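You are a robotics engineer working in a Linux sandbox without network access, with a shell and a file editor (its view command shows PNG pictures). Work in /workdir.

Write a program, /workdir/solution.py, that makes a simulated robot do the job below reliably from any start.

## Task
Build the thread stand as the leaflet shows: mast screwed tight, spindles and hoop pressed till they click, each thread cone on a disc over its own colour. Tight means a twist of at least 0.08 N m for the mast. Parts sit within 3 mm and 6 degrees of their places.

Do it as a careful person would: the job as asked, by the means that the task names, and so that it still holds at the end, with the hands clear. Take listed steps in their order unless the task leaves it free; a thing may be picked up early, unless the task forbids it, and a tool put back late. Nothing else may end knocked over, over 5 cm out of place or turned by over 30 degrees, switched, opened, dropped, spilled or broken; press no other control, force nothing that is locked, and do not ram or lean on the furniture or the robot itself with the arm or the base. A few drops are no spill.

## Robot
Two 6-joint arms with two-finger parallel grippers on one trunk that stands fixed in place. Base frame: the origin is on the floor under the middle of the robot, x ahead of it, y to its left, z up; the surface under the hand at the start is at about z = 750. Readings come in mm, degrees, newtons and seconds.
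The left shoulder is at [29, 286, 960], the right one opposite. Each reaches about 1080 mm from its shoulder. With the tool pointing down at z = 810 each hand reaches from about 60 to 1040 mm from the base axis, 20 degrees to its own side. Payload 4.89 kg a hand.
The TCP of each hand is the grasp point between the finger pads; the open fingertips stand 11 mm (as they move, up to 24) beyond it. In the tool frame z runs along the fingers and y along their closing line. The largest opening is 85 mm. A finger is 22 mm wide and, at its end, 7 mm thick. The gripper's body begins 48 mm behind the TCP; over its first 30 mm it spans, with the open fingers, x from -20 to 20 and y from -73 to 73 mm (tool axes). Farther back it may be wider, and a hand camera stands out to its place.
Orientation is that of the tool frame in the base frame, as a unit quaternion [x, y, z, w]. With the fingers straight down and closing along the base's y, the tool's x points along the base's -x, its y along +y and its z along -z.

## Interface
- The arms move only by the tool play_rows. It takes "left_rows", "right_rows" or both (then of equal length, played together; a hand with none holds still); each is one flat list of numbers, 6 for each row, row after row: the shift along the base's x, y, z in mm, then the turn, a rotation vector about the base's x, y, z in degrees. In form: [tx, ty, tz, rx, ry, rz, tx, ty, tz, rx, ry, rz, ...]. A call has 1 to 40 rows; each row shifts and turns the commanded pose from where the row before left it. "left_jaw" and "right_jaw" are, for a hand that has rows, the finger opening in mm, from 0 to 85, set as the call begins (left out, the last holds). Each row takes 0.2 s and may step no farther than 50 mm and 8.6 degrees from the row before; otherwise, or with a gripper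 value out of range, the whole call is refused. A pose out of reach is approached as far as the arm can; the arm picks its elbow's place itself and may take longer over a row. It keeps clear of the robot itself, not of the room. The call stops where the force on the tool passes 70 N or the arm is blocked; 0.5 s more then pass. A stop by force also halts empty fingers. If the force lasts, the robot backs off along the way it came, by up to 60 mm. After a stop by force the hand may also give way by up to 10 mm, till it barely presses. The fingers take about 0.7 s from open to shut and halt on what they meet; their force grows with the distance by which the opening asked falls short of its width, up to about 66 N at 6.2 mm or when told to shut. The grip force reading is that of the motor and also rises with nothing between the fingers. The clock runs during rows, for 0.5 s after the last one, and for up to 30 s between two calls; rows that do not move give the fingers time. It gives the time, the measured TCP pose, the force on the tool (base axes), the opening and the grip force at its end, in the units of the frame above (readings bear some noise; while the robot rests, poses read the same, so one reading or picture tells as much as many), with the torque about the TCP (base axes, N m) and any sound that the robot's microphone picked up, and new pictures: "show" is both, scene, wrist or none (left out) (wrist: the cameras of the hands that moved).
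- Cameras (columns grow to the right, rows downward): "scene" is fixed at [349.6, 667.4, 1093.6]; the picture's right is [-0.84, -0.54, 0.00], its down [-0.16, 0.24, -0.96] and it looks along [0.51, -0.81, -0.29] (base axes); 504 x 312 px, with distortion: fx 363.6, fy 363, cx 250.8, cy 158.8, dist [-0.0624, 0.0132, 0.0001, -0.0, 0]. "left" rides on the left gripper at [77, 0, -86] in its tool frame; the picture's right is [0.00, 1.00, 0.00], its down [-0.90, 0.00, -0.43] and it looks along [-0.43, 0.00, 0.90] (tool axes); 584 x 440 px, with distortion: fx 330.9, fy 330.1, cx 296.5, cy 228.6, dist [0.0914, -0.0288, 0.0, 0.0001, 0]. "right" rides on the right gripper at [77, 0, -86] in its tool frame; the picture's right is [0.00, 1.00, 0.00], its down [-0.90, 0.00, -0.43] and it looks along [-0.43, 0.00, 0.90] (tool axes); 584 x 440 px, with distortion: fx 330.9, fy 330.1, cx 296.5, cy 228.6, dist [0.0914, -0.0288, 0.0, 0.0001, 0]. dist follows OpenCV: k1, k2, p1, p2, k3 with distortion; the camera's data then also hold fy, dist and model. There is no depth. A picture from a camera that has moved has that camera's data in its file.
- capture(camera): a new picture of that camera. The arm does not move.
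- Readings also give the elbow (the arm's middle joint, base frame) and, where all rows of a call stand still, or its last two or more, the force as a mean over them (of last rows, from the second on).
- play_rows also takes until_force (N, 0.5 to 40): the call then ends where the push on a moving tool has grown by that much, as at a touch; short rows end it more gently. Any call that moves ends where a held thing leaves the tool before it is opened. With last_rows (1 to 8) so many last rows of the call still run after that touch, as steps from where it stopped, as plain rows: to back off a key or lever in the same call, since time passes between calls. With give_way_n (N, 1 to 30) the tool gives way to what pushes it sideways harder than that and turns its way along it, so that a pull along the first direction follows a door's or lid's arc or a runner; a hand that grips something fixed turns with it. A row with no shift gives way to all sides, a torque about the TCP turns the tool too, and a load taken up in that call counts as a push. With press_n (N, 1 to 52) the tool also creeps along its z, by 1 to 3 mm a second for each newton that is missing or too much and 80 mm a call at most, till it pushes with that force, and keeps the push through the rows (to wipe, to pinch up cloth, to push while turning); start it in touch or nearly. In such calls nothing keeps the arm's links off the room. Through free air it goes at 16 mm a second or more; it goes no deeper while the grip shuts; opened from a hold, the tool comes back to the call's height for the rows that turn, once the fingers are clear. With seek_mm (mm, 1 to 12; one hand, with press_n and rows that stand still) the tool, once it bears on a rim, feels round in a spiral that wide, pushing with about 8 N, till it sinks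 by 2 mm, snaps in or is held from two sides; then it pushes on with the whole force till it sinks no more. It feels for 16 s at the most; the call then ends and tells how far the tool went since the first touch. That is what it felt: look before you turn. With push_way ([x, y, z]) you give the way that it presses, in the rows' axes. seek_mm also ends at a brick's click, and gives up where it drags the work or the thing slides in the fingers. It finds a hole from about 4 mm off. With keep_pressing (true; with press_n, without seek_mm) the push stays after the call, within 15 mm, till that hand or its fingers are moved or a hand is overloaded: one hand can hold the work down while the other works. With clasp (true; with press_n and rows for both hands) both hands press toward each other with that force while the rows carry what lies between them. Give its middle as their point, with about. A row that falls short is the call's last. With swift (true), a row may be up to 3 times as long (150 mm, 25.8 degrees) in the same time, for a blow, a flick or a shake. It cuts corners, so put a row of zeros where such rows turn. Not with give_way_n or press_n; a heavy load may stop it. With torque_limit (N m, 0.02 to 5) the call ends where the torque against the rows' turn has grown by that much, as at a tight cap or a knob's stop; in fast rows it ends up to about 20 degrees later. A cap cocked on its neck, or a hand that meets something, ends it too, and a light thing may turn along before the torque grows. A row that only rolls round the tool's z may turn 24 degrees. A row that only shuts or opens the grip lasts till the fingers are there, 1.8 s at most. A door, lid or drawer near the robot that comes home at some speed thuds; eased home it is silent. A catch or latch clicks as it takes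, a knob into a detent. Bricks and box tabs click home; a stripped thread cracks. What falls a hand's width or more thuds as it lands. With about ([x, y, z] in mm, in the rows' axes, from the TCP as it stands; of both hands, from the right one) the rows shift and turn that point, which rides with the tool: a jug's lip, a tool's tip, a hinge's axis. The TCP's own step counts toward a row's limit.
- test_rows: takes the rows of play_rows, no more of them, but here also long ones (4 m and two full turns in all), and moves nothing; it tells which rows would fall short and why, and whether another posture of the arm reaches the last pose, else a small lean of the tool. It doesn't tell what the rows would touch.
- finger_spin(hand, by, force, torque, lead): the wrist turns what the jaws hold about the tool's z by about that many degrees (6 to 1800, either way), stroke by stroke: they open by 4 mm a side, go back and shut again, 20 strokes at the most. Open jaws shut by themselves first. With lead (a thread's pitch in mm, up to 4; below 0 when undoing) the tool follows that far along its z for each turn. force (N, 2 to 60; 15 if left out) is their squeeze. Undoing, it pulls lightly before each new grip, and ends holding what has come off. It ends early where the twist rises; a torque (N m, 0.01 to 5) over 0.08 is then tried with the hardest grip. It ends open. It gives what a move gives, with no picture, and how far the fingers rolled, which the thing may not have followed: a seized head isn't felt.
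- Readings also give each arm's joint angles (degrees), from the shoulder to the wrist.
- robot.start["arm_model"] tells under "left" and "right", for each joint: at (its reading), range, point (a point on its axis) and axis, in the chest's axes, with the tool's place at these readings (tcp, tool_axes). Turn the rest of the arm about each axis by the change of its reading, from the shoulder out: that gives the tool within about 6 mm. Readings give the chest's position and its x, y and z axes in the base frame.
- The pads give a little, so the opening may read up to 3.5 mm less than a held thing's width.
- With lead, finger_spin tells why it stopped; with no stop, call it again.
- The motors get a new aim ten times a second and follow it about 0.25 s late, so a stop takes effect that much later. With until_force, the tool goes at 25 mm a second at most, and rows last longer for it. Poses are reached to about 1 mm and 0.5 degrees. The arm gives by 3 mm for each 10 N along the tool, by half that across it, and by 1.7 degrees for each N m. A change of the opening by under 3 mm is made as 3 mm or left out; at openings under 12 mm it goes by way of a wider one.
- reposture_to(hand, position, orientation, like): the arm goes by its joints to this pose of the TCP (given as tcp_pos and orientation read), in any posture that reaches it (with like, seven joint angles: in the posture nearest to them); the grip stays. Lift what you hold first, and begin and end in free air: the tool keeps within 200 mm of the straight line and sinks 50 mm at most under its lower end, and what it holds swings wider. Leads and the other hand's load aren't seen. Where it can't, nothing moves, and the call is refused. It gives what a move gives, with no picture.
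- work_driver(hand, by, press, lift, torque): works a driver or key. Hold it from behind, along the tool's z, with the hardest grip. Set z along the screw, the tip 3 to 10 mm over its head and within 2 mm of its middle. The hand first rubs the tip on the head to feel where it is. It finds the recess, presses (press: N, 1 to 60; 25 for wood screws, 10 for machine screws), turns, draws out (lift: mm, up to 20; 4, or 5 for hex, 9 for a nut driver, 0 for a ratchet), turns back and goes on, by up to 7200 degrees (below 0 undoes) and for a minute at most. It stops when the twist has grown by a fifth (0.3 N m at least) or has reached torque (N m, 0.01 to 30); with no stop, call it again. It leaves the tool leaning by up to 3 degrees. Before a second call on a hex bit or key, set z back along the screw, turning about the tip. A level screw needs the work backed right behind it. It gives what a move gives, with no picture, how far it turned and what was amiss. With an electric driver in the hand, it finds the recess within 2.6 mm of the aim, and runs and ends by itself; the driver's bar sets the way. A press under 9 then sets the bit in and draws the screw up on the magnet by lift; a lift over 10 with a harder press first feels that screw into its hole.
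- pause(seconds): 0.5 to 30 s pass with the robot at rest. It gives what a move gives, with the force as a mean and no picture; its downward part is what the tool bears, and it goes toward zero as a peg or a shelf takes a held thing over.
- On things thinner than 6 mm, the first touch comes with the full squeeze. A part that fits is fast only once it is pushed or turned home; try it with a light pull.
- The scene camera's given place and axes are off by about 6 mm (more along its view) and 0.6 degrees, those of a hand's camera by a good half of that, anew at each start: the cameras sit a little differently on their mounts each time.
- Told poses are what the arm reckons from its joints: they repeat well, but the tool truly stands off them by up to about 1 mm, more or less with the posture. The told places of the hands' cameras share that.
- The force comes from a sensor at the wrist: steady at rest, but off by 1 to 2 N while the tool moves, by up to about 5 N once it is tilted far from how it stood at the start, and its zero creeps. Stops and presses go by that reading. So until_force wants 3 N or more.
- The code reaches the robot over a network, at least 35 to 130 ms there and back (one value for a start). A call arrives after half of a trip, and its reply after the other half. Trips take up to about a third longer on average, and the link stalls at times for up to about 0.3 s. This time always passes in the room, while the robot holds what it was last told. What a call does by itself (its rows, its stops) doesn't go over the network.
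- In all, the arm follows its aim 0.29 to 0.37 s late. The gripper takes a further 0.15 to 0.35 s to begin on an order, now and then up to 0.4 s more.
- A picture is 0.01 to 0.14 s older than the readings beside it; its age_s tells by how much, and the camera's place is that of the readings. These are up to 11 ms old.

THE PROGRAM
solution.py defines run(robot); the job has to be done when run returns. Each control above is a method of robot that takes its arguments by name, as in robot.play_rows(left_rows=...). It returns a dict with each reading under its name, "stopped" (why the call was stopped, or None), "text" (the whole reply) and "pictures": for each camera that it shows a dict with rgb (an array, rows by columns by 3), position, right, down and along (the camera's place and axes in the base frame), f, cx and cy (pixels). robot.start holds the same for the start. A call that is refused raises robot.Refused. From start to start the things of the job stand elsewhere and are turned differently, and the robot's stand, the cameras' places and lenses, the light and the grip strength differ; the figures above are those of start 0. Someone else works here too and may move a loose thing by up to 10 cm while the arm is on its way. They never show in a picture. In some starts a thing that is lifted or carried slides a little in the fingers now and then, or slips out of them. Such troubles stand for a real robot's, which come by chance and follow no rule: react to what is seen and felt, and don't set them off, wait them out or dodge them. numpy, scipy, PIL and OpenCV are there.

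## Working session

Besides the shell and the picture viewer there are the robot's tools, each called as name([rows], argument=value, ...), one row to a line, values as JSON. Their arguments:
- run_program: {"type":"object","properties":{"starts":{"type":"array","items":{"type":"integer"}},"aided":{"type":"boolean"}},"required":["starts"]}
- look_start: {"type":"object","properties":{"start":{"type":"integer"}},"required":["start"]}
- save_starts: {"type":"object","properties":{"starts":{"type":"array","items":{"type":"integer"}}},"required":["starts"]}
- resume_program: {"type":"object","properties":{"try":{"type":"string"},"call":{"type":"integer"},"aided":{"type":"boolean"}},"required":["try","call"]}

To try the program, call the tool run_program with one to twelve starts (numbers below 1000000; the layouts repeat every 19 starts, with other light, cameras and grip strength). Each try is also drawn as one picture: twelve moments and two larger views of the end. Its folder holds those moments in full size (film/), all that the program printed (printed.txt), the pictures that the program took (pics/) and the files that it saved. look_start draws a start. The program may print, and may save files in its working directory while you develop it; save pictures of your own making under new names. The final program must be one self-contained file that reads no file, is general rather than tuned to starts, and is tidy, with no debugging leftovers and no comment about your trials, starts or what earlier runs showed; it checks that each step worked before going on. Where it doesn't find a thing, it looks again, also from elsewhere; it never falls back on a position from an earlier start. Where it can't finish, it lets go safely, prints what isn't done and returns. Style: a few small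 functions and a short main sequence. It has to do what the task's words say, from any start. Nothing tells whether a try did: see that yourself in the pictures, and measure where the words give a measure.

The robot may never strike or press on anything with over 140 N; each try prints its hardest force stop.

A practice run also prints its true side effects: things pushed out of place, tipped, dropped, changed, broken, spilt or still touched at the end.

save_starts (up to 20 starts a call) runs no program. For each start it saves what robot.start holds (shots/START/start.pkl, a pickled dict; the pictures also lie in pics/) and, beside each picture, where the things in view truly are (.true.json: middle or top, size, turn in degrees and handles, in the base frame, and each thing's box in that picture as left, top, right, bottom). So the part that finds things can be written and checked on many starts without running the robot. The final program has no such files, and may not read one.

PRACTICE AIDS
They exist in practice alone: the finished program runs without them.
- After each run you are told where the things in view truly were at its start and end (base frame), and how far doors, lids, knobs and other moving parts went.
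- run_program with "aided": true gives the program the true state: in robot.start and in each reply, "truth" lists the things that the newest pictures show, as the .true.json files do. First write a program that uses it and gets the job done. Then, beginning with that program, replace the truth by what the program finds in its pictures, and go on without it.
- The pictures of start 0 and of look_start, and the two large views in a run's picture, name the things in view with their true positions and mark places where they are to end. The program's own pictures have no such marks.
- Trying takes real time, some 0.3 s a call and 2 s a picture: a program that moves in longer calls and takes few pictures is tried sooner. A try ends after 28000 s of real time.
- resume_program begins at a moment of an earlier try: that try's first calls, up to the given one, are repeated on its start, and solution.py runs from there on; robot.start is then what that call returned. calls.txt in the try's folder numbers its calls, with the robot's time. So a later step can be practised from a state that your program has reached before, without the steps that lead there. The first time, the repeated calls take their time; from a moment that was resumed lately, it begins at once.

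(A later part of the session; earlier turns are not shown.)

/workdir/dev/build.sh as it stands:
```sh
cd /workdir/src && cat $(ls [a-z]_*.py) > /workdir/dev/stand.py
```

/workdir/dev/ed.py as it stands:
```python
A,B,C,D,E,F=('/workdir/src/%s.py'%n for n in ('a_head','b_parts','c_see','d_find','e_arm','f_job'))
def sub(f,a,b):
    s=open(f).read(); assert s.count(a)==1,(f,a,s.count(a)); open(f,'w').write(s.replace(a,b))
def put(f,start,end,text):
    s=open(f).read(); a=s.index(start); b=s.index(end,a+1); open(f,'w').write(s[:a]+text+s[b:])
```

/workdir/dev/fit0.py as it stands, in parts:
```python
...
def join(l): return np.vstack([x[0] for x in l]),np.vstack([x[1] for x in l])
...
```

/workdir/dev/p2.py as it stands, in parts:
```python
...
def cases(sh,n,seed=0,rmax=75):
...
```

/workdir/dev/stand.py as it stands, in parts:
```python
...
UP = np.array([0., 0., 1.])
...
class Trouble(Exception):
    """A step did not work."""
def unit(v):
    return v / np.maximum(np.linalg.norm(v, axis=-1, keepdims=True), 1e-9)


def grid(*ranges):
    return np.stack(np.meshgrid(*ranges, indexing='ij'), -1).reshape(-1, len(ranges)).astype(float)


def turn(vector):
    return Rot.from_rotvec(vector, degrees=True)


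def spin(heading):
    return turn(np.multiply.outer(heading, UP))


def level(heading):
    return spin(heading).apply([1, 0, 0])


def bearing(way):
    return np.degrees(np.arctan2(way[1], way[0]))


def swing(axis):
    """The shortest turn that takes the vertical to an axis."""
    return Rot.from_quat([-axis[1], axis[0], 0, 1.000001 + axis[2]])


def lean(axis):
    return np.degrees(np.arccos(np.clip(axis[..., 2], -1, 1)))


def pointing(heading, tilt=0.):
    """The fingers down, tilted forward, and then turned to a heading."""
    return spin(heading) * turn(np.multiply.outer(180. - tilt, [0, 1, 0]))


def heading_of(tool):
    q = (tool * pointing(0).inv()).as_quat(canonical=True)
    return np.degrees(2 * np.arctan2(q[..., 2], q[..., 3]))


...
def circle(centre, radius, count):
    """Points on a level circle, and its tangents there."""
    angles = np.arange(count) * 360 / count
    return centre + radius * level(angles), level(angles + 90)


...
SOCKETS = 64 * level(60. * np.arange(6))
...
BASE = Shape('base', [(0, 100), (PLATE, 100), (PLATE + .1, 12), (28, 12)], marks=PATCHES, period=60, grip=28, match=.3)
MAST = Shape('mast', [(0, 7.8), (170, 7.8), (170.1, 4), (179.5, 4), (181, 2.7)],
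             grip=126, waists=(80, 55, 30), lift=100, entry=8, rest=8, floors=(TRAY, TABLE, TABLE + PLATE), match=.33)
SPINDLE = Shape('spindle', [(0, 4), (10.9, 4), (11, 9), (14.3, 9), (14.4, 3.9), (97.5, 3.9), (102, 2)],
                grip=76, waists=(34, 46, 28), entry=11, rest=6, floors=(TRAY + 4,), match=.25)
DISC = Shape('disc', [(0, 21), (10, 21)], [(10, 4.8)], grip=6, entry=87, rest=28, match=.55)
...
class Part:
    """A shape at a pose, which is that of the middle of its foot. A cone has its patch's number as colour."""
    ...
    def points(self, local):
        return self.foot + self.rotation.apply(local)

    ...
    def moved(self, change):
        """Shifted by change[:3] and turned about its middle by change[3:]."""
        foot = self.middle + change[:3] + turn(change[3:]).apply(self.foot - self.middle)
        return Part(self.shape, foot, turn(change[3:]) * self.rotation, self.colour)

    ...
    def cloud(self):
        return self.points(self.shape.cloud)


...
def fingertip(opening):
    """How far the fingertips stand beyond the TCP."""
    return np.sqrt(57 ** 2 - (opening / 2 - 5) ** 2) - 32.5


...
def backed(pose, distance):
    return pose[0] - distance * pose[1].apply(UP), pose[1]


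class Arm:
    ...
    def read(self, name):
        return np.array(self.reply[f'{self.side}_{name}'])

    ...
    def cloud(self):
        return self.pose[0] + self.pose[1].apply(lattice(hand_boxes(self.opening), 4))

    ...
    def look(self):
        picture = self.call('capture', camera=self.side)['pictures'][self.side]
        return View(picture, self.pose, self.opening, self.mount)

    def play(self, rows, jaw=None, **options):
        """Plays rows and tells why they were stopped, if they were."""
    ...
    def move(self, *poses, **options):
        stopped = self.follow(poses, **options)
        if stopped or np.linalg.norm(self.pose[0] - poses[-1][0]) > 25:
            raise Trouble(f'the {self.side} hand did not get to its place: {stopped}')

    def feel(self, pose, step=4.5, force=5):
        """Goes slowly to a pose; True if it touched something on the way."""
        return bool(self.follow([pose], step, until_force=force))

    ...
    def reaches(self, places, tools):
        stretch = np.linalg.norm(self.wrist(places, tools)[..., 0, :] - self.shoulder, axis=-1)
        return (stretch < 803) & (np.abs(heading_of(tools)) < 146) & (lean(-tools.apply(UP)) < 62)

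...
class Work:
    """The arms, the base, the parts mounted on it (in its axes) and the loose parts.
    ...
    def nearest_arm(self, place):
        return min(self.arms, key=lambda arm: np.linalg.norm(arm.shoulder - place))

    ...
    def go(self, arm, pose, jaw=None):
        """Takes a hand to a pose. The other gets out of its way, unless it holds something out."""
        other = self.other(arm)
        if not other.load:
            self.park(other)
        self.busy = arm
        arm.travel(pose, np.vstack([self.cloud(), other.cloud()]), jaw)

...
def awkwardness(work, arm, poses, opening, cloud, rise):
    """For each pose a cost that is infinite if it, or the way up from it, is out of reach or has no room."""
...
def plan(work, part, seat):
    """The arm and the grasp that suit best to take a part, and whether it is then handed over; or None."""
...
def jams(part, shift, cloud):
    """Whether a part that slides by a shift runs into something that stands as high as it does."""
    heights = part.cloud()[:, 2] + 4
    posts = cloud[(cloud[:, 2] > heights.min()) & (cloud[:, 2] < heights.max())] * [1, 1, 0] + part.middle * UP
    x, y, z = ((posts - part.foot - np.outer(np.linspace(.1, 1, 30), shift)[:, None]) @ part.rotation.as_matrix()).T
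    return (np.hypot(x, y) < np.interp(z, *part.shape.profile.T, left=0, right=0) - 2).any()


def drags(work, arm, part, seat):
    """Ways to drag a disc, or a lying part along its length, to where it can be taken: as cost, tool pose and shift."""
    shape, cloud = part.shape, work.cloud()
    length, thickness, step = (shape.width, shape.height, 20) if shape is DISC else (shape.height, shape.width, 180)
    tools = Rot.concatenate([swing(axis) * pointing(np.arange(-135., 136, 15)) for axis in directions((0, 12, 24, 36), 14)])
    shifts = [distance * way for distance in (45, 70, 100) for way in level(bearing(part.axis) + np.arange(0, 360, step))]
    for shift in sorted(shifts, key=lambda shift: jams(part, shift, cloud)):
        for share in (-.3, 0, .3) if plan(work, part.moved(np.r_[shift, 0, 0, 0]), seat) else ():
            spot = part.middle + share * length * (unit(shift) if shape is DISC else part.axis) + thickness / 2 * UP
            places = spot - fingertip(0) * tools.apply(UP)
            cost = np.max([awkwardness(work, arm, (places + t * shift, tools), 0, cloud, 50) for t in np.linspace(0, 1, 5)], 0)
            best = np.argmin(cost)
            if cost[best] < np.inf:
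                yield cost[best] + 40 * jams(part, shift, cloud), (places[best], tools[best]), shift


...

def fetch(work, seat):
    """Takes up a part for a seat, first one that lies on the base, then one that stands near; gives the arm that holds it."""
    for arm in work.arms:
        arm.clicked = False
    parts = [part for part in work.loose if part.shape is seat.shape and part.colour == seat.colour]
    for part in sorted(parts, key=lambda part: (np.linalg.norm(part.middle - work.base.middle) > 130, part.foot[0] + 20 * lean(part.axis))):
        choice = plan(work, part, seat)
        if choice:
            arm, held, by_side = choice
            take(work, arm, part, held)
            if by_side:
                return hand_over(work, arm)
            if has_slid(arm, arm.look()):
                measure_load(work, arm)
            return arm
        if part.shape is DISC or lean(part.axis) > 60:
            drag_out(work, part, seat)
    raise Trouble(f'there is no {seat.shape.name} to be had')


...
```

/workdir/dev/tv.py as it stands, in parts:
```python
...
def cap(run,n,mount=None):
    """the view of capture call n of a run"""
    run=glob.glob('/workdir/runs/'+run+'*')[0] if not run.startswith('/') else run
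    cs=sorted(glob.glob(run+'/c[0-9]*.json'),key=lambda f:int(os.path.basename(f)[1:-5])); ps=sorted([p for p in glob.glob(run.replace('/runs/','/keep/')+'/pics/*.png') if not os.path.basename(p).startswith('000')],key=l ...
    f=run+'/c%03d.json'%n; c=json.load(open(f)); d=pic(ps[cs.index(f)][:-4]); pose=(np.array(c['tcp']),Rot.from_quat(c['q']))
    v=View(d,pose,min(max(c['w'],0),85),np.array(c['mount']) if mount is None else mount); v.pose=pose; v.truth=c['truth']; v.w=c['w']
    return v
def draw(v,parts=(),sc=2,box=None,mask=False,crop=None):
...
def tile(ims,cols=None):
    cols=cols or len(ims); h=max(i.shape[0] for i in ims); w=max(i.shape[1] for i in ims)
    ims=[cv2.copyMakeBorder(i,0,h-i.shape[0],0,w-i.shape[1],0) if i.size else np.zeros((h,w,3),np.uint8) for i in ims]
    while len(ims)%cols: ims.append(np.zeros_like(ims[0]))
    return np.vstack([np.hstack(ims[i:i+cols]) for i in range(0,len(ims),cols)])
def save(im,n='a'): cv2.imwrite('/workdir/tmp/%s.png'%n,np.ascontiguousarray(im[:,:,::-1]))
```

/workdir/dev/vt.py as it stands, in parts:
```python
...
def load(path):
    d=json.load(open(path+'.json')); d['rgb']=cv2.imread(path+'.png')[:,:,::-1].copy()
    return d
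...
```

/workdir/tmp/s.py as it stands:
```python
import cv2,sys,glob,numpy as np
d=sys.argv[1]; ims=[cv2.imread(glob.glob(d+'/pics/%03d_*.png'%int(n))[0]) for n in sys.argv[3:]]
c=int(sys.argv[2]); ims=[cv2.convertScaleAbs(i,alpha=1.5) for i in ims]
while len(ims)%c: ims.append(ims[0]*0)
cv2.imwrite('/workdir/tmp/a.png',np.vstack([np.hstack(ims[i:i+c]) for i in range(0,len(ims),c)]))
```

View /workdir/tmp/a.png

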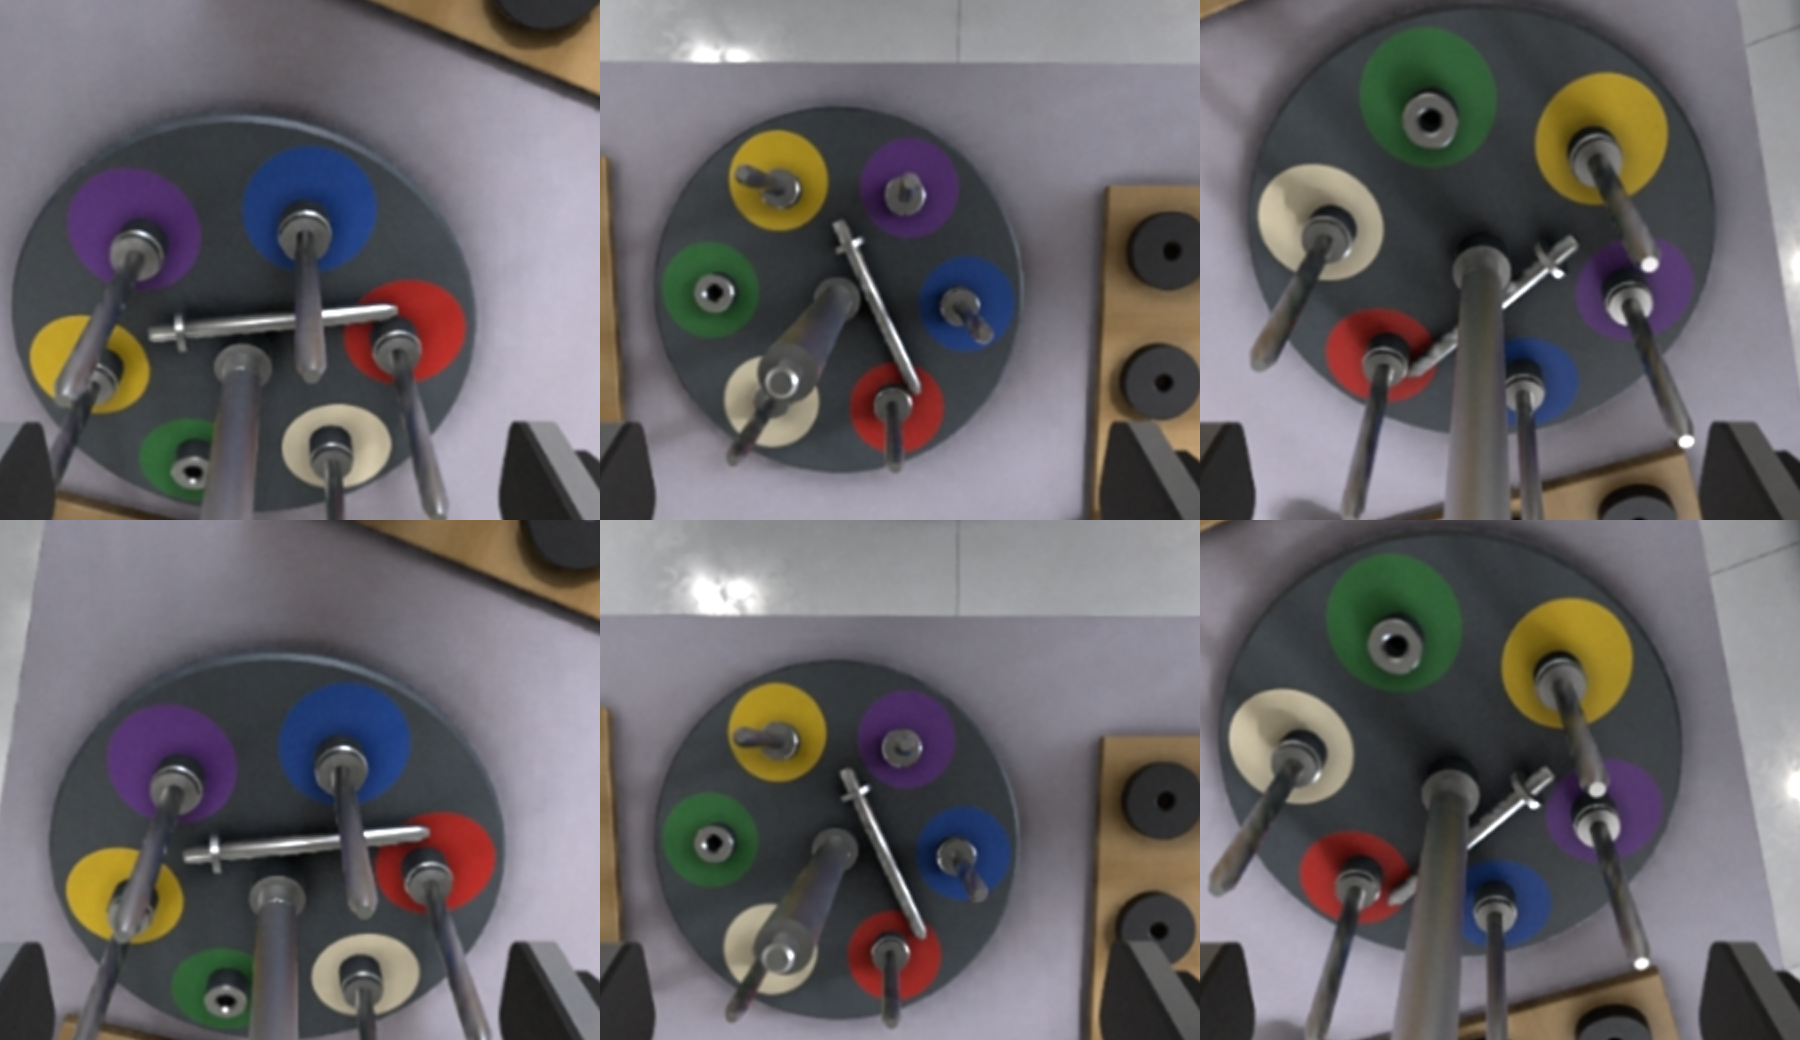

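```bash
cd /workdir; cat > tmp/e.py <<'E'
import sys; sys.path.insert(0,'/workdir/dev')
from ed import *
put(F,"def drags(","def fetch(",'''def pressing_poses(part):
    """Tool poses that set a level edge of the shut fingertips on a disc or across a lying part."""
    heading, tilt, rolled = grid(np.arange(-140, 141, 5), np.arange(-48, 49, 8), [0, 1]).T
    edges = np.c_[rolled, 1 - rolled, 0 * rolled]
    tools = spin(heading) * turn(tilt[:, None] * edges) * pointing(0)
    tools = tools[np.abs(tools.apply(edges) @ part.axis) < .7]
    lowest = tools.apply(fingertip(0) * UP - np.sign(tools.as_matrix()[:, 2].round(3)) * [11, 7, 0])
    spots = part.points(np.outer([.26, .4, .55, .7, .85], part.shape.height * UP)) + part.shape.width / 2 * UP
    if part.shape is DISC:
        spots = part.points(circle(DISC.height * UP, 12, 6)[0])
    return (spots[:, None] - lowest).reshape(-1, 3), Rot.concatenate([tools] * len(spots))


def drags(work, arm, part):
    """The ways in which the hand can drag a disc, or a lying part about along its length: as cost, tool pose and shift."""
    cloud, (places, tools) = work.cloud(), pressing_poses(part)
    first = np.concatenate([awkwardness(work, arm, (places[k:k + 500], tools[k:k + 500]), 0, cloud, 50) for k in range(0, len(places), 500)])
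    keep = np.argsort(first)[:150]
    for way in level(np.arange(0., 360, 10)):
        cost = first[keep]
        for shift in np.outer(np.arange(15, 121, 15), way) if part.shape is DISC or abs(way @ part.axis) > .8 else []:
            cost = np.maximum(cost, awkwardness(work, arm, (places[keep] + shift, tools[keep]), 0, cloud, 50))
            best = keep[np.argmin(cost)]
            if cost.min() < np.inf and np.linalg.norm(shift) > 50:
                yield cost.min() + 40 * jams(part, shift, cloud), (places[best], tools[best]), shift


def drag_out(work, part, seat):
    """Drags a part that no grasp can get at to where one can."""
    arm = work.nearest_arm(part.middle)
    work.loose.remove(part)
    for _, pose, shift in sorted(drags(work, arm, part), key=lambda option: option[0])[:20]:
        if plan(work, part.moved(np.r_[shift, 0, 0, 0]), seat):
            work.go(arm, backed(pose, 110), 0)
            if arm.feel(backed(pose, -6)) and np.linalg.norm(arm.pose[0] - pose[0]) < 9:
                arm.play([np.zeros(6)] * 4 + [np.r_[shift / 36, 0, 0, 0]] * 36, press_n=5, push_way=[0, 0, -1])
            work.blocked.append(pose)
            arm.move(backed(arm.pose, 20))
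            raise Trouble(f'the {part.shape.name} had to be dragged out')


''')
E
dev/py tmp/e.py; sh dev/build.sh; cat dev/p4.py | head -40
```

```text
from p2 import *
sh={'spindle':SPINDLE,'disc':DISC,'cone':CONE}[sys.argv[1]]; out=[]
for w,p,seat,k,r in cases(sh,int(sys.argv[2]),1,int(sys.argv[3])):
    if plan(w,p,seat): out.append('.'); continue
    t=time.time(); w.loose=[]; d=min(itertools.islice(drags(w,w.nearest_arm(p.middle),p,seat),9),key=lambda d:d[0],default=[np.inf]*4); d=[d[0],0,*d[1:]]
    out.append('[X k%d r%d %.0fs]'%(k,r,time.time()-t) if d[0]==np.inf else '[c%.0f d%.0f l%.0f %.0fs]'%(d[0],np.linalg.norm(d[3]),lean(-d[2][1].apply(UP)),time.time()-t))
print(''.join(out))
```

```bash
cd /workdir; cat dev/p2.py | head -40; cat > dev/p4.py <<'E'
from p2 import *
sh={'spindle':SPINDLE,'disc':DISC,'cone':CONE}[sys.argv[1]]; out=[]
for w,p,seat,k,r in cases(sh,int(sys.argv[2]),1,int(sys.argv[3])):
    if plan(w,p,seat): out.append('.'); continue
    t=time.time(); w.loose=[]; D=sorted(drags(w,w.nearest_arm(p.middle),p),key=lambda d:d[0]); t1=time.time()-t
    d=next((d for d in D[:20] if plan(w,p.moved(np.r_[d[2],0,0,0]),seat)),None)
    print('[X k%d r%d n%d %.0fs]'%(k,r,len(D),time.time()-t) if d is None else '[c%.0f d%.0f l%.0f n%d %.0f %.0fs]'%(d[0],np.linalg.norm(d[2]),lean(-d[1][1].apply(UP)),len(D),t1,time.time()-t),end='',flush=True)
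print(''.join(out))
E
nproc; (timeout 400 dev/py dev/p4.py spindle 24 1 > tmp/p4a.txt 2>&1 &) ; timeout 400 dev/py dev/p4.py disc 10 1; echo; sleep 5; cat tmp/p4a.txt
```

```text
"""feasibility of lifting out rods that lie inside the ring"""
from tv import *
import pickle, itertools
class R: pass
R.start=pickle.load(open('/workdir/shots/0/start.pkl','rb'))
def cases(sh,n,seed=0,rmax=75):
  rng=np.random.default_rng(seed)
  for trial in range(n):
    w=Work(R); w.base=Part(BASE,[710,rng.uniform(-60,60),750],spin(rng.uniform(0,360))); w.layout=np.array([[480,-380],[900,380]]); k=int(rng.integers(0,6))
    w.mounted=[Part(MAST,28*UP)]+[Part(SPINDLE,s+16*UP) for s in (SOCKETS[:k] if sh is SPINDLE else SOCKETS)]
    if sh in(DISC,CONE): w.mounted+=[Part(DISC,s+31*UP) for s in (SOCKETS[:k] if sh is DISC else SOCKETS)]
    if sh is CONE: w.mounted+=[Part(CONE,s+41*UP) for s in SOCKETS[:k]]
    seat=Part(sh,SOCKETS[k]+{SPINDLE:16,DISC:31,CONE:41}[sh]*UP)
    cl=w.cloud(); cl=cl[cl[:,2]>766]; cl=np.vstack([cl,cl[cl[:,2]<779]-8*UP])
    for _ in range(50000):
        ax=unit(level(rng.uniform(0,360))-.055*UP) if sh is not DISC else UP; r=rmax*np.sqrt(rng.uniform()); m=w.base.foot+r*level(rng.uniform(0,360))+(PLATE+(5 if sh is DISC else 6.9 if sh is SPINDLE else sh.radius))*UP
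        p=Part(sh,m-ax*sh.height/2,swing(ax)); l=cl-p.foot; h=l@ax; d=np.linalg.norm(l-h[:,None]*ax,axis=1)
        if not ((d<np.interp(h,*sh.profile.T,left=-9,right=-9)+1)).any(): break
    w.loose=[p]; yield w,p,seat,k,int(r)
if __name__=='__main__':
  res=[]
  for w,p,seat,k,r in cases(SPINDLE,int(sys.argv[2]),int(sys.argv[1])):
    if plan(w,p,seat): res.append((1,1,1,1,1)); continue
    cloud=w.cloud(without=p); f=lambda G,T,play: any(best_grasp(w,a,p,g,s*t,cloud,play)[0]<np.inf for a in w.arms for g in G for t in T for s in (1,-1))
    G0=102*np.array([.6,.7,.82,.94]); G1=[26,36,48,60,72,84,96,102]
    res.append((0,f(G0,(90,65,115),16),f(G1,(90,65,115),16),f(G1,(90,77,103,65,115,52,128),16),f(G1,(90,77,103,65,115,52,128),8)))
    if not res[-1][-1]: print(k,r,end='; ')
  print(np.mean(res,0),len(res))
2
[X k0 r0 n0 25s][X k0 r0 n0 25s][X k5 r0 n0 30s][X k0 r0 n0 25s][X k5 r0 n0 31s][X k4 r0 n0 28s][X k4 r0 n0 25s][X k4 r0 n0 26s][X k2 r0 n0 23s][X k2 r0 n0 25s]

[c55 d90 l32 n40 10 10s][c23 d60 l48 n50 5 5s][c55 d60 l48 n37 8 8s][c59 d60 l48 n38 4 4s][c64 d60 l48 n5 7 7s][c62 d60 l48 n20 7 8s][c68 d60 l48 n5 7 8s][c58 d60 l48 n20 9 9s][c64 d60 l48 n10 8 8s][c55 d90 l32 n25 11 11s][c61 d60 l48 n10 8 8s][c58 d60 l48 n35 7 7s][c51 d90 l48 n35 8 9s]...........
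```

```bash
cd /workdir; (timeout 500 dev/py dev/p4.py spindle 40 60 > tmp/p4a.txt 2>&1 &) ; timeout 500 dev/py dev/p4.py disc 10 80; echo; sleep 30; cat tmp/p4a.txt
```

```text
[c63 d60 l48 n16 25 26s][c6 d60 l32 n120 30 30s][c9 d60 l24 n95 35 35s][c9 d60 l24 n95 34 34s][c18 d60 l48 n45 25 26s][c15 d60 l32 n60 29 29s][c6 d60 l24 n111 33 33s][c21 d60 l24 n30 28 28s]..

[c17 d60 l32 n33 4 4s][c6 d60 l48 n49 4 4s][c13 d60 l40 n36 9 9s][c13 d105 l48 n57 5 5s][c8 d60 l24 n38 9 9s][c2 d60 l0 n58 6 6s][c9 d60 l24 n30 7 8s][c4 d60 l8 n48 4 5s][c17 d60 l32 n25 9 9s][c14 d60 l48 n41 7 8s][c6 d75 l0 n48 5 6s][c16 d75 l48 n31 6 7s][c20 d75 l24 n48 9 10s][c7 d60 l8 n42 3 4s][c11 d75 l0 n36 5 5s][c1 d60 l8 n50 4 4s][c16 d60 l48 n30 9 9s][c9 d60 l8 n30 6 6s][c6 d60 l16 n52 6 6s][c7 d60 l48 n68 6 6s][c23 d60 l48 n22 9 9s][c24 d60 l48 n35 11 11s][c13 d60 l40 n48 5 5s][c63 d90 l16 n13 9 10s][c5 d60 l24 n49 8 8s][c13 d60 l32 n63 5 5s][c10 d60 l0 n47 7 7s][c14 d60 l48 n48 9 9s][c10 d75 l32 n35 5 5s][c15 d60 l40 n33 6 7s][c10 d60 l48 n55 5 6s][c13 d60 l48 n69 4 5s][c9 d75 l24 n44 10 11s].......
```

resume_program(try="024_start1020", call=413, aided=true)

```text
start 1020: the program ran to its end; ended at 1888 s after 197 calls; force stops 0; side effects: none; picture: runs/029_start1020/film.png
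truly, at the start (base frame, mm): thread stand base middle [835.0, -102.0, 768.0], turned -91.0 degrees; cone disc middle [644.0, 207.0, 763.0], turned -173.0 degrees; purple thread cone middle [877.0, 150.0, 792.0], turned -90.0 degrees; cone disc middle [650.0, 150.0, 763.0], turned -90.0 degrees; yellow thread cone middle [782.0, 275.0, 789.0], turned -109.0 degrees; cone disc middle [650.0, 82.0, 763.0], turned -90.0 degrees; green thread cone middle [877.0, 82.0, 792.0], turned -90.0 degrees; cone disc middle [722.0, 218.0, 763.0], turned -90.0 degrees; cream thread cone middle [805.0, 82.0, 792.0], turned -90.0 degrees; cone disc middle [722.0, 150.0, 763.0], turned -90.0 degrees; red thread cone middle [877.0, 218.0, 792.0], turned -90.0 degrees; cone disc middle [722.0, 82.0, 763.0], turned -90.0 degrees; blue thread cone middle [805.0, 150.0, 792.0], turned -90.0 degrees; spindle middle [765.0, -250.0, 813.0], turned -90.0 degrees; spindle middle [765.0, -300.0, 813.0], turned -90.0 degrees; spindle middle [765.0, -350.0, 813.0], turned -90.0 degrees
truly, at the end (base frame, mm): thread stand base middle [675.0, -95.0, 768.0], turned -93.0 degrees; cone disc middle [644.0, 207.0, 763.0], turned -173.0 degrees; purple thread cone middle [877.0, 150.0, 792.0], turned -90.0 degrees; cone disc middle [650.0, 150.0, 763.0], turned -90.0 degrees; yellow thread cone middle [782.0, 275.0, 789.0], turned -109.0 degrees; cone disc middle [650.0, 82.0, 763.0], turned -90.0 degrees; green thread cone middle [877.0, 82.0, 792.0], turned -90.0 degrees; cone disc middle [722.0, 218.0, 763.0], turned -90.0 degrees; cream thread cone middle [805.0, 82.0, 792.0], turned -90.0 degrees; cone disc middle [722.0, 150.0, 763.0], turned -90.0 degrees; red thread cone middle [877.0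, 218.0, 792.0], turned -90.0 degrees; cone disc middle [722.0, 82.0, 763.0], turned -90.0 degrees; blue thread cone middle [805.0, 150.0, 792.0], turned -90.0 degrees; spindle middle [679.0, -31.0, 817.0], turned -54.0 degrees; spindle middle [729.0, -130.0, 817.0], turned -113.0 degrees; spindle middle [732.0, -66.0, 817.0], turned 166.0 degrees
t1342 Trouble: there is no spindle to be had.
t1416 Trouble: there is no spindle to be had.
t1490 Trouble: there is no spindle to be had.
t1563 Trouble: there is no spindle to be had.
t1636 Trouble: there is no spindle to be had.
t1708 Trouble: there is no spindle to be had.
t1781 Trouble: there is no spindle to be had.
t1854 Trouble: there is no spindle to be had.
```

```bash
cd /workdir; grep -v '^  #' runs/029_start1020/log.txt | cut -c1-170 | sed -n '/SEATS/,$p' | grep -v "^     \|^find_parts\|^lying\|check_base" | head -8; cat > tmp/x.py <<'E'
import sys; sys.path.insert(0,'/workdir/dev')
from p2 import *
w=Work(R); w.base=Part(BASE,[676.1,-92.7,750],spin(27)); w.layout=np.array([[480,-380],[900,380]])
w.mounted=[Part(MAST,28*UP)]+[Part(SPINDLE,s+16*UP) for k,s in enumerate(SOCKETS) if k!=4]
ax=unit(np.array([.9,.42,-.07])); p=Part(SPINDLE,[636,-93,775],swing(ax)); seat=Part(SPINDLE,SOCKETS[4]+16*UP)
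arm=w.nearest_arm(p.middle); places,tools=pressing_poses(p); cloud=w.cloud(); n=len(places)//5
for k in range(5):
    room=arm.room(places[k*n:k*n+n],tools[k*n:k*n+n],0,cloud); b=np.argsort(-room)[:3]
    print(k,room[b],heading_of(tools[k*n:k*n+n][b]),lean(-tools[k*n:k*n+n][b].apply(UP)),arm.reaches(places[k*n:k*n+n][b],tools[k*n:k*n+n][b]))
D=sorted(drags(w,arm,p),key=lambda d:d[0]); print([(round(d[0]),d[2].round()) for d in D[:20]])
E
dev/py tmp/x.py
```

```text
SEATS [0.25, 0.19, 0.18, 0.29, 0.22, 0.12, 0.19]
settle_rod spindle[635.8 -92.8 775.5] l94 h-0 err[  2.9 -40.3 -45.3] m0.48[0.25, 0.13, 0.61] axis[0.9, 0.42, -0.07] (7.4s)
plan spindle[635.8 -92.8 775.5] l94 h-0 err[  2.9 -40.3 -45.3] -> None 
plan spindle[674.4 -46.9 775.5] l94 h-0 err[ 41.4   5.7 -45.3] -> None 
plan spindle[665.8 -40.9 775.5] l94 h-0 err[ 32.9  11.7 -45.3] -> None 
drag_out none (19.3s)
PRINT Trouble: there is no spindle to be had.
settle_rod spindle[635.7 -92.6 775.6] l94 h0 err[  2.8 -40.2 -45.3] m0.50[0.26, 0.12, 0.62] axis[0.9, 0.42, -0.08] (7.9s)
0 [0. 0. 0.] [-140. -140. -140.] [48. 40. 32.] [ True  True  True]
1 [0. 0. 0.] [-140. -140. -140.] [48. 40. 32.] [False  True  True]
2 [7.16 7.16 6.41] [140. -40. -40.] [48. 48. 40.] [False False  True]
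3 [6.38 5.99 5.99] [-25. -25. -25.] [48. 40. 32.] [False  True  True]
4 [1.12 1.12 1.07] [  65. -115.   60.] [48. 48. 48.] [False False False]
[]
```

```bash
cd /workdir; cat > tmp/e.py <<'E'
import sys; sys.path.insert(0,'/workdir/dev')
from ed import *
put(F,"def pressing_poses(","def fetch(",'''def holds(part):
    """Spots for the fingertips on a disc, or on or behind a lying part, each with the ways in which they can slide it."""
    if part.shape is DISC:
        return [(spot, level(np.arange(0., 360, 15))) for spot in part.points(circle(DISC.height * UP, 12, 5)[0])]
    ways = level(bearing(part.axis) + np.array([0, 180, -15, 15, -30, 30, 165, 195, 150, 210]))
    spots = part.points(np.outer([-.1, 1.1, .26, .4, .55, .7, .85], part.shape.height * UP)) + part.shape.width / 2 * UP
    spots[:2, 2] = part.cloud()[:, 2].min() + 2
    return zip(spots, [ways[:1], ways[1:2]] + [ways] * 5)


def drags(work, arm, part):
    """The ways to slide a part with a level edge of the shut fingertips, set across it: as cost, tool pose and shift."""
    heading, tilt, rolled = grid(np.arange(-140, 141, 5), np.arange(-48, 49, 8), [0, 1]).T
    edges, cloud = np.c_[rolled, 1 - rolled, 0 * rolled], work.cloud()
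    tools = spin(heading) * turn(tilt[:, None] * edges) * pointing(0)
    tools = tools[np.abs(tools.apply(edges) @ part.axis) < .7]
    lowest = tools.apply(fingertip(0) * UP - np.sign(tools.as_matrix()[:, 2].round(3)) * [11, 7, 0])
    for spot, ways in holds(part):
        first = awkwardness(work, arm, (spot - lowest, tools), 0, cloud, 50)
        keep = np.argsort(first)[:50]
        for way in ways:
            cost = first[keep]
            for distance in np.arange(10, 91, 10):
                cost = np.maximum(cost, awkwardness(work, arm, (spot - lowest[keep] + distance * way, tools[keep]), 0, cloud, 50))
                best = keep[np.argmin(cost)]
                if cost.min() == np.inf:
                    break
                if distance in (30, 50, 70, 90):
                    yield cost.min() + 60 * jams(part, distance * way, cloud), (spot - lowest[best], tools[best]), distance * way


def drag_out(work, part, seat):
    """Slides a part that no grasp can get at to where one can, or else as far as it will go."""
    arm = work.nearest_arm(part.middle)
    work.loose.remove(part)
    options = sorted(drags(work, arm, part), key=lambda option: option[0] - .3 * np.linalg.norm(option[2]))[:12]
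    if options:
        _, pose, shift = next((option for option in options if plan(work, part.moved(np.r_[option[2], 0, 0, 0]), seat)), options[0])
        work.go(arm, backed(pose, 110), 0)
        if arm.feel(backed(pose, -8)) and np.linalg.norm(arm.pose[0] - pose[0]) < 9:
            arm.play([np.zeros(6)] * 4 + [np.r_[shift / 36, 0, 0, 0]] * 36, press_n=4, push_way=[0, 0, -1])
        work.blocked.append(pose)
        arm.move(backed(arm.pose, 40))
        raise Trouble(f'the {part.shape.name} had to be slid out')


''')
E
dev/py tmp/e.py; sh dev/build.sh; cat > tmp/x.py <<'E'
import sys; sys.path.insert(0,'/workdir/dev')
from p2 import *
w=Work(R); w.base=Part(BASE,[676.1,-92.7,750],spin(27)); w.layout=np.array([[480,-380],[900,380]])
w.mounted=[Part(MAST,28*UP)]+[Part(SPINDLE,s+16*UP) for k,s in enumerate(SOCKETS) if k!=4]
ax=unit(np.array([.9,.42,-.07])); seat=Part(SPINDLE,SOCKETS[4]+16*UP)
for d in (0,-30,30):
  p=Part(SPINDLE,[636,-93,775]+d*ax*[1,1,0],swing(ax)); arm=w.nearest_arm(p.middle); t=time.time()
  D=sorted(drags(w,arm,p),key=lambda o:o[0]-.3*np.linalg.norm(o[2])); print(d,len(D),time.time()-t)
  for o in D[:5]: print('  ',round(o[0]),o[2].round(),'along %.0f'%((o[1][0]+24*o[1][1].apply(UP)-p.foot)@ax),'h%.0f l%.0f'%(heading_of(o[1][1]),lean(-o[1][1].apply(UP))),bool(plan(w,p.moved(np.r_[o[2],0,0,0]),seat)))
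E
dev/py tmp/x.py
```

```text
0 4 3.8522133827209473
   24 [29. 41.  0.] along 51 h-30 l32 False
   22 [17. 25.  0.] along 66 h-35 l32 False
   24 [17. 25.  0.] along 51 h-30 l32 False
   24 [23. 19.  0.] along 51 h-30 l32 False
-30 20 4.928654909133911
   17 [-90.   8.   0.] along 29 h75 l48 True
   18 [-89. -16.   0.] along 44 h-90 l48 True
   18 [-90.   8.   0.] along 44 h-85 l48 True
   21 [-89. -16.   0.] along 29 h75 l48 True
   17 [-70.   6.   0.] along 29 h75 l48 True
30 4 3.759572744369507
   24 [29. 41.  0.] along 21 h-30 l32 True
   22 [17. 25.  0.] along 35 h-35 l32 False
   24 [17. 25.  0.] along 21 h-30 l32 False
   24 [23. 19.  0.] along 21 h-30 l32 False
```

```bash
cd /workdir; sed -i 's/\[-.1, 1.1, .26, .4, .55, .7, .85\]/[-.1, 1.1, .19, .3, .45, .6, .75, .9]/; s/+ \[ways\] \* 5)/+ [ways] * 6)/; s/if distance in (30, 50, 70, 90):/if distance in (20, 40, 60, 90):/' src/f_job.py; sh dev/build.sh; dev/py tmp/x.py
```

```text
0 16 5.046239376068115
   23 [-89. -16.   0.] along 23 h-85 l48 True
   23 [-59. -10.   0.] along 23 h-85 l48 False
   20 [23. 33.  0.] along 56 h-30 l32 False
   23 [-39.  -7.   0.] along 23 h-85 l48 False
   23 [-40.   3.   0.] along 23 h-80 l48 False
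-30 41 6.573188304901123
   15 [-90.   8.   0.] along 34 h80 l48 True
   18 [-89. -16.   0.] along 49 h-85 l48 True
   21 [-89. -16.   0.] along 33 h75 l48 True
   22 [-90.   8.   0.] along 50 h-80 l48 True
   23 [-90.   8.   0.] along 22 h75 l48 True
30 29 4.815201282501221
   21 [69. 58.  0.] along 92 h55 l0 True
   21 [52. 74.  0.] along 92 h55 l0 True
   21 [34. 49.  0.] along 92 h55 l0 True
   21 [46. 39.  0.] along 92 h55 l0 True
   18 [23. 33.  0.] along 25 h-30 l32 True
```

resume_program(try="024_start1020", call=413, aided=true)

```text
start 1020: the program ran to its end; ended at 1918 s after 208 calls; force stops 0; side effects: none; picture: runs/030_start1020/film.png
truly, at the start (base frame, mm): thread stand base middle [835.0, -102.0, 768.0], turned -91.0 degrees; cone disc middle [644.0, 207.0, 763.0], turned -173.0 degrees; purple thread cone middle [877.0, 150.0, 792.0], turned -90.0 degrees; cone disc middle [650.0, 150.0, 763.0], turned -90.0 degrees; yellow thread cone middle [782.0, 275.0, 789.0], turned -109.0 degrees; cone disc middle [650.0, 82.0, 763.0], turned -90.0 degrees; green thread cone middle [877.0, 82.0, 792.0], turned -90.0 degrees; cone disc middle [722.0, 218.0, 763.0], turned -90.0 degrees; cream thread cone middle [805.0, 82.0, 792.0], turned -90.0 degrees; cone disc middle [722.0, 150.0, 763.0], turned -90.0 degrees; red thread cone middle [877.0, 218.0, 792.0], turned -90.0 degrees; cone disc middle [722.0, 82.0, 763.0], turned -90.0 degrees; blue thread cone middle [805.0, 150.0, 792.0], turned -90.0 degrees; spindle middle [765.0, -250.0, 813.0], turned -90.0 degrees; spindle middle [765.0, -300.0, 813.0], turned -90.0 degrees; spindle middle [765.0, -350.0, 813.0], turned -90.0 degrees
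truly, at the end (base frame, mm): thread stand base middle [675.0, -95.0, 768.0], turned -93.0 degrees; cone disc middle [644.0, 207.0, 763.0], turned -173.0 degrees; purple thread cone middle [877.0, 150.0, 792.0], turned -90.0 degrees; cone disc middle [650.0, 150.0, 763.0], turned -90.0 degrees; yellow thread cone middle [782.0, 275.0, 789.0], turned -109.0 degrees; cone disc middle [650.0, 82.0, 763.0], turned -90.0 degrees; green thread cone middle [877.0, 82.0, 792.0], turned -90.0 degrees; cone disc middle [722.0, 218.0, 763.0], turned -90.0 degrees; cream thread cone middle [805.0, 82.0, 792.0], turned -90.0 degrees; cone disc middle [722.0, 150.0, 763.0], turned -90.0 degrees; red thread cone middle [877.0, 218.0, 792.0], turned -90.0 degrees; cone disc middle [722.0, 82.0, 763.0], turned -90.0 degrees; blue thread cone middle [805.0, 150.0, 792.0], turned -90.0 degrees; spindle middle [679.0, -31.0, 817.0], turned -54.0 degrees; spindle middle [729.0, -130.0, 817.0], turned -113.0 degrees; spindle middle [732.0, -66.0, 817.0], turned 166.0 degrees
t1384 Trouble: the spindle had to be slid out.
t1477 Trouble: the spindle had to be slid out.
t1551 Trouble: the right hand did not get to its place: None.
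t1625 Trouble: the right hand did not get to its place: None.
t1698 Trouble: the right hand did not get to its place: None.
t1772 Trouble: the right hand did not get to its place: None.
t1845 Trouble: the right hand did not get to its place: None.
^^^^
  File "/workdir/dev/harness.py", line 27, in play_rows
    return play(**kw)
  File "/workdir/dev/harness.py", line 36, in call
    if r['clock']>CONF.get('limit',3000): raise RuntimeError('cut off')
                                          ^^^^^^^^^^^^^^^^^^^^^^^^^^^^^
RuntimeError: cut off
```

```bash
cd /workdir; dev/keep 030 >/dev/null; grep "^settle_rod\|^plan.*right\|^plan.*left" runs/030_start1020/log.txt | cut -c1-150 | head -12; dev/v 030_start1020 "slid out" 0 4 0 200;  dev/v 030_start1020 "slid out" 1 4 0 200; dev/v 030_start1020 "did not get" 0 4 3 260
```

```text
settle_rod spindle[635.9 -92.9 775.3] l94 h-0 err[  2.9 -40.3 -45.5] m0.49[0.27, 0.05, 0.58] axis[0.9, 0.42, -0.07] (7.3s)
plan spindle[ 547.3 -108.6  775.3] l94 h-0 err[-85.7 -56.1 -45.5] -> right held [32.8  0.0 10.4] t105 side 
settle_rod spindle[632.6 -79.7 775.2] l94 h1 err[ -0.8 -26.2 -45.4] m0.50[0.26, 0.2, 0.58] axis[0.89, 0.44, -0.07] (7.3s)
plan spindle[713.3 -39.8 775.2] l94 h1 err[ 26.9  48.8 -45.4] -> right held [34.0  0.0 18.3] t90 side 
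settle_rod spindle[634.0 -78.9 774.9] l94 h0 err[  0.7 -25.3 -45.4] m0.50[0.29, 0.18, 0.59] axis[0.89, 0.44, -0.07] (7.3s)
settle_rod spindle[634.1 -78.9 774.9] l94 h0 err[  0.7 -25.3 -45.6] m0.48[0.23, 0.2, 0.6] axis[0.89, 0.44, -0.07] (7.2s)
settle_rod spindle[634.1 -79.0 775.0] l94 h0 err[  0.7 -25.4 -45.3] m0.50[0.26, 0.23, 0.58] axis[0.89, 0.44, -0.06] (7.0s)
settle_rod spindle[634.1 -78.9 775.0] l94 h-0 err[  0.7 -25.4 -45.4] m0.48[0.24, 0.2, 0.6] axis[0.89, 0.44, -0.07] (7.3s)
settle_rod spindle[634.2 -78.6 775.2] l94 h-0 err[  0.8 -25.2 -45.4] m0.50[0.27, 0.21, 0.61] axis[0.9, 0.44, -0.07] (7.1s)
settle_rod spindle[634.0 -78.6 776.0] l95 h0 err[  0.6 -25.3 -45.0] m0.49[0.26, 0.18, 0.59] axis[0.9, 0.44, -0.08] (7.1s)
 #69 t1368 r rows=32 jaw=0.0 [560.2 -100.6 873.3] h-80 l48 F [0.5 -1.4 0.4] w 0.0 25.2 
 #70 t1374 r uf=5 rows=29 [640.2 -88.1 801.2] h-80 l48 F [0.7 -1.1 0.0] w 0.0 26.1 ["row 27: touch; the commanded pose now lies on the row's line, as far along as the tool got"]
 #71 t1382 r press_n=4 rows=40 [549.9 -103.0 777.8] h-80 l48 F [0.9 -1.2 0.0] w 0.0 25.5 
 #72 t1384 r rows=4 [520.9 -108.1 804.2] h-80 l48 F [0.6 -1.1 -0.4] w 0.0 25.7 
PRINT Trouble: the spindle had to be slid out.
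 #91 t1460 r rows=29 jaw=0.0 [714.4 -38.1 906.1] h-60 l16 F [0.3 0.6 0.4] w 0.0 27.0 
 #92 t1466 r uf=5 rows=29 [685.6 -53.1 798.4] h-60 l16 F [0.1 0.9 1.6] w 0.0 27.4 ["row 28: touch; the commanded pose now lies on the row's line, as far along as the tool got"]
 #93 t1475 r press_n=4 rows=40 [765.1 -13.3 780.7] h-60 l16 F [-0.1 0.3 0.3] w 0.0 27.0 
 #94 t1477 r rows=4 [774.2 -8.3 818.8] h-60 l16 F [-0.6 0.7 -0.1] w 0.0 27.3 
PRINT Trouble: the spindle had to be slid out.
plan spindle[623.0 -95.5 774.9] l94 h0 err[-10.4 -42.0 -45.4] -> None 
plan spindle[664.1 -52.5 774.9] l94 h0 err[30.7 1.1 -45.4] -> None 
plan spindle[616.1 -87.7 774.9] l94 h0 err[-17.3 -34.2 -45.4] -> None 
 #113 t1551 r rows=13 jaw=0.0 [717.2 1.6 916.8] h65 l32 F [0.2 0.9 1.1] w 0.0 27.7 ['right hand out of reach, approached as far as the arm can: row 10 (row 10: joint 3 at its end (1 is at the shoulder); short by 14.0 mm and 0.0 degrees)']
PRINT Trouble: the right hand did not get to its place: None.
 #114 t1554 r rows=6 jaw=16.0 [717.1 1.6 916.9] h65 l32 F [0.1 1.1 1.4] w 15.9 0.2 
 #115 t1555 r rows=6 [674.3 -3.9 976.4] h65 l32 F [0.2 0.8 1.2] w 15.9 0.0 
 #116 t1560 r rows=20 jaw=85.0 [549.4 -91.7 1056.2] h-0 l3 F [0.4 0.5 0.1] w 85.3 0.0 
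```

```bash
cd /workdir; wc -l runs/030_start1020/calls.txt; sed -n '503,507p' runs/030_start1020/calls.txt; cat >> dev/harness.py <<'E'

def probe(robot):
    st=pickle.load(open('/workdir/shots/0/start.pkl','rb')); robot.start={'arm_model':st['arm_model'],**robot.start}
    work=S.Work(robot); a=work.arms[0]; exec(open('/workdir/tmp/probe.py').read(),{**vars(S),'a':a,'work':work,'say':say,'robot':robot})
E
cat > tmp/probe.py <<'E'
Z=np.zeros(6); way=np.array([.894,.447,0])
a.look()
a.play([[0,0,-2,0,0,0],Z,Z,Z])
a.play([[0,0,-1,0,0,0],Z,Z,Z])
for k in range(8): a.play([np.r_[way*1.5,0,0,0]]*2+[Z,Z,Z])
a.look()
a.play([[0,0,10,0,0,0]]*3+[Z,Z,Z]); a.look()
E
echo '{"main":"probe"}' > dev/conf.json
```

```text
621 runs/030_start1020/calls.txt
503 1433.4 s capture
504 1460.3 s play_rows
505 1466.5 s play_rows
506 1475.3 s play_rows
507 1476.8 s play_rows
```

resume_program(try="030_start1020", call=505, aided=true)

```text
start 1020: the program ran to its end; ended at 1486 s after 14 calls; force stops 0; side effects: none; picture: runs/031_start1020/film.png
truly, at the start (base frame, mm): thread stand base middle [835.0, -102.0, 768.0], turned -91.0 degrees; cone disc middle [644.0, 207.0, 763.0], turned -173.0 degrees; purple thread cone middle [877.0, 150.0, 792.0], turned -90.0 degrees; cone disc middle [650.0, 150.0, 763.0], turned -90.0 degrees; yellow thread cone middle [782.0, 275.0, 789.0], turned -109.0 degrees; cone disc middle [650.0, 82.0, 763.0], turned -90.0 degrees; green thread cone middle [877.0, 82.0, 792.0], turned -90.0 degrees; cone disc middle [722.0, 218.0, 763.0], turned -90.0 degrees; cream thread cone middle [805.0, 82.0, 792.0], turned -90.0 degrees; cone disc middle [722.0, 150.0, 763.0], turned -90.0 degrees; red thread cone middle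 [877.0, 218.0, 792.0], turned -90.0 degrees; cone disc middle [722.0, 82.0, 763.0], turned -90.0 degrees; blue thread cone middle [805.0, 150.0, 792.0], turned -90.0 degrees; spindle middle [765.0, -250.0, 813.0], turned -90.0 degrees; spindle middle [765.0, -300.0, 813.0], turned -90.0 degrees; spindle middle [765.0, -350.0, 813.0], turned -90.0 degrees
truly, at the end (base frame, mm): thread stand base middle [675.0, -95.0, 768.0], turned -93.0 degrees; cone disc middle [644.0, 207.0, 763.0], turned -173.0 degrees; purple thread cone middle [877.0, 150.0, 792.0], turned -90.0 degrees; cone disc middle [650.0, 150.0, 763.0], turned -90.0 degrees; yellow thread cone middle [782.0, 275.0, 789.0], turned -109.0 degrees; cone disc middle [650.0, 82.0, 763.0], turned -90.0 degrees; green thread cone middle [877.0, 82.0, 792.0], turned -90.0 degrees; cone disc middle [722.0, 218.0, 763.0], turned -90.0 degrees; cream thread cone middle [805.0, 82.0, 792.0], turned -90.0 degrees; cone disc middle [722.0, 150.0, 763.0], turned -90.0 degrees; red thread cone middle [877.0, 218.0, 792.0], turned -90.0 degrees; cone disc middle [722.0, 82.0, 763.0], turned -90.0 degrees; blue thread cone middle [805.0, 150.0, 792.0], turned -90.0 degrees; spindle middle [679.0, -31.0, 817.0], turned -54.0 degrees; spindle middle [729.0, -130.0, 817.0], turned -113.0 degrees; spindle middle [732.0, -66.0, 817.0], turned 166.0 degrees
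```

```bash
cd /workdir; dev/keep 031 >/dev/null; cut -c1-130 runs/031_start1020/log.txt; cat > tmp/x.py <<'E'
import sys; sys.path.insert(0,'/workdir/dev')
from tv import *
save(tile([draw(cap('031_start1020',n),sc=2,crop=(150,100,450,400)) for n in (1,12,14)],3))
E
dev/py tmp/x.py
```

```text
  #1 picture
  #2 t1468 r play rows=4 [685.8 -53.2 798.4] h-60 l16 F [-1.0  0.0  5.1] Mz 0.03 w 0.0 26.9 
  #3 t1470 r play rows=4 [685.8 -53.2 798.4] h-60 l16 F [-1.8 -0.4  7.5] Mz 0.03 w 0.0 26.6 
  #4 t1471 r play rows=5 [687.9 -52.3 797.9] h-60 l16 F [-4.3 -0.7  7.7] Mz 0.02 w 0.0 27.0 
  #5 t1473 r play rows=5 [690.2 -50.6 798.0] h-60 l17 F [-5.5 -1.5  8.9] Mz 0.01 w 0.0 27.1 
  #6 t1475 r play rows=5 [693.1 -49.1 797.7] h-60 l17 F [-4.3 -1.5  7.6] Mz 0.04 w 0.0 26.7 
  #7 t1477 r play rows=5 [695.3 -48.1 797.5] h-60 l17 F [-5.2 -1.1  7.9] Mz 0.01 w 0.0 26.9 
  #8 t1478 r play rows=5 [698.3 -46.6 797.6] h-60 l17 F [-4.6 -1.6  7.7] Mz 0.02 w 0.0 27.0 
  #9 t1480 r play rows=5 [701.0 -45.0 797.3] h-60 l17 F [-3.6 -1.6  6.6] Mz 0.01 w 0.0 26.3 
  #10 t1482 r play rows=5 [703.7 -43.8 796.9] h-60 l16 F [-4.2 -0.7  6.2] Mz 0.03 w 0.0 26.9 
  #11 t1484 r play rows=5 [706.1 -42.3 797.0] h-60 l16 F [-3.6 -0.9  5.6] Mz 0.01 w 0.0 26.7 
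  #12 picture
  #13 t1486 r play rows=6 [706.6 -41.8 825.0] h-60 l16 F [-0.3  0.7 -0.3] Mz 0.03 w 0.0 26.8 
  #14 picture
END real 28 cpu 1 sim 1486
```

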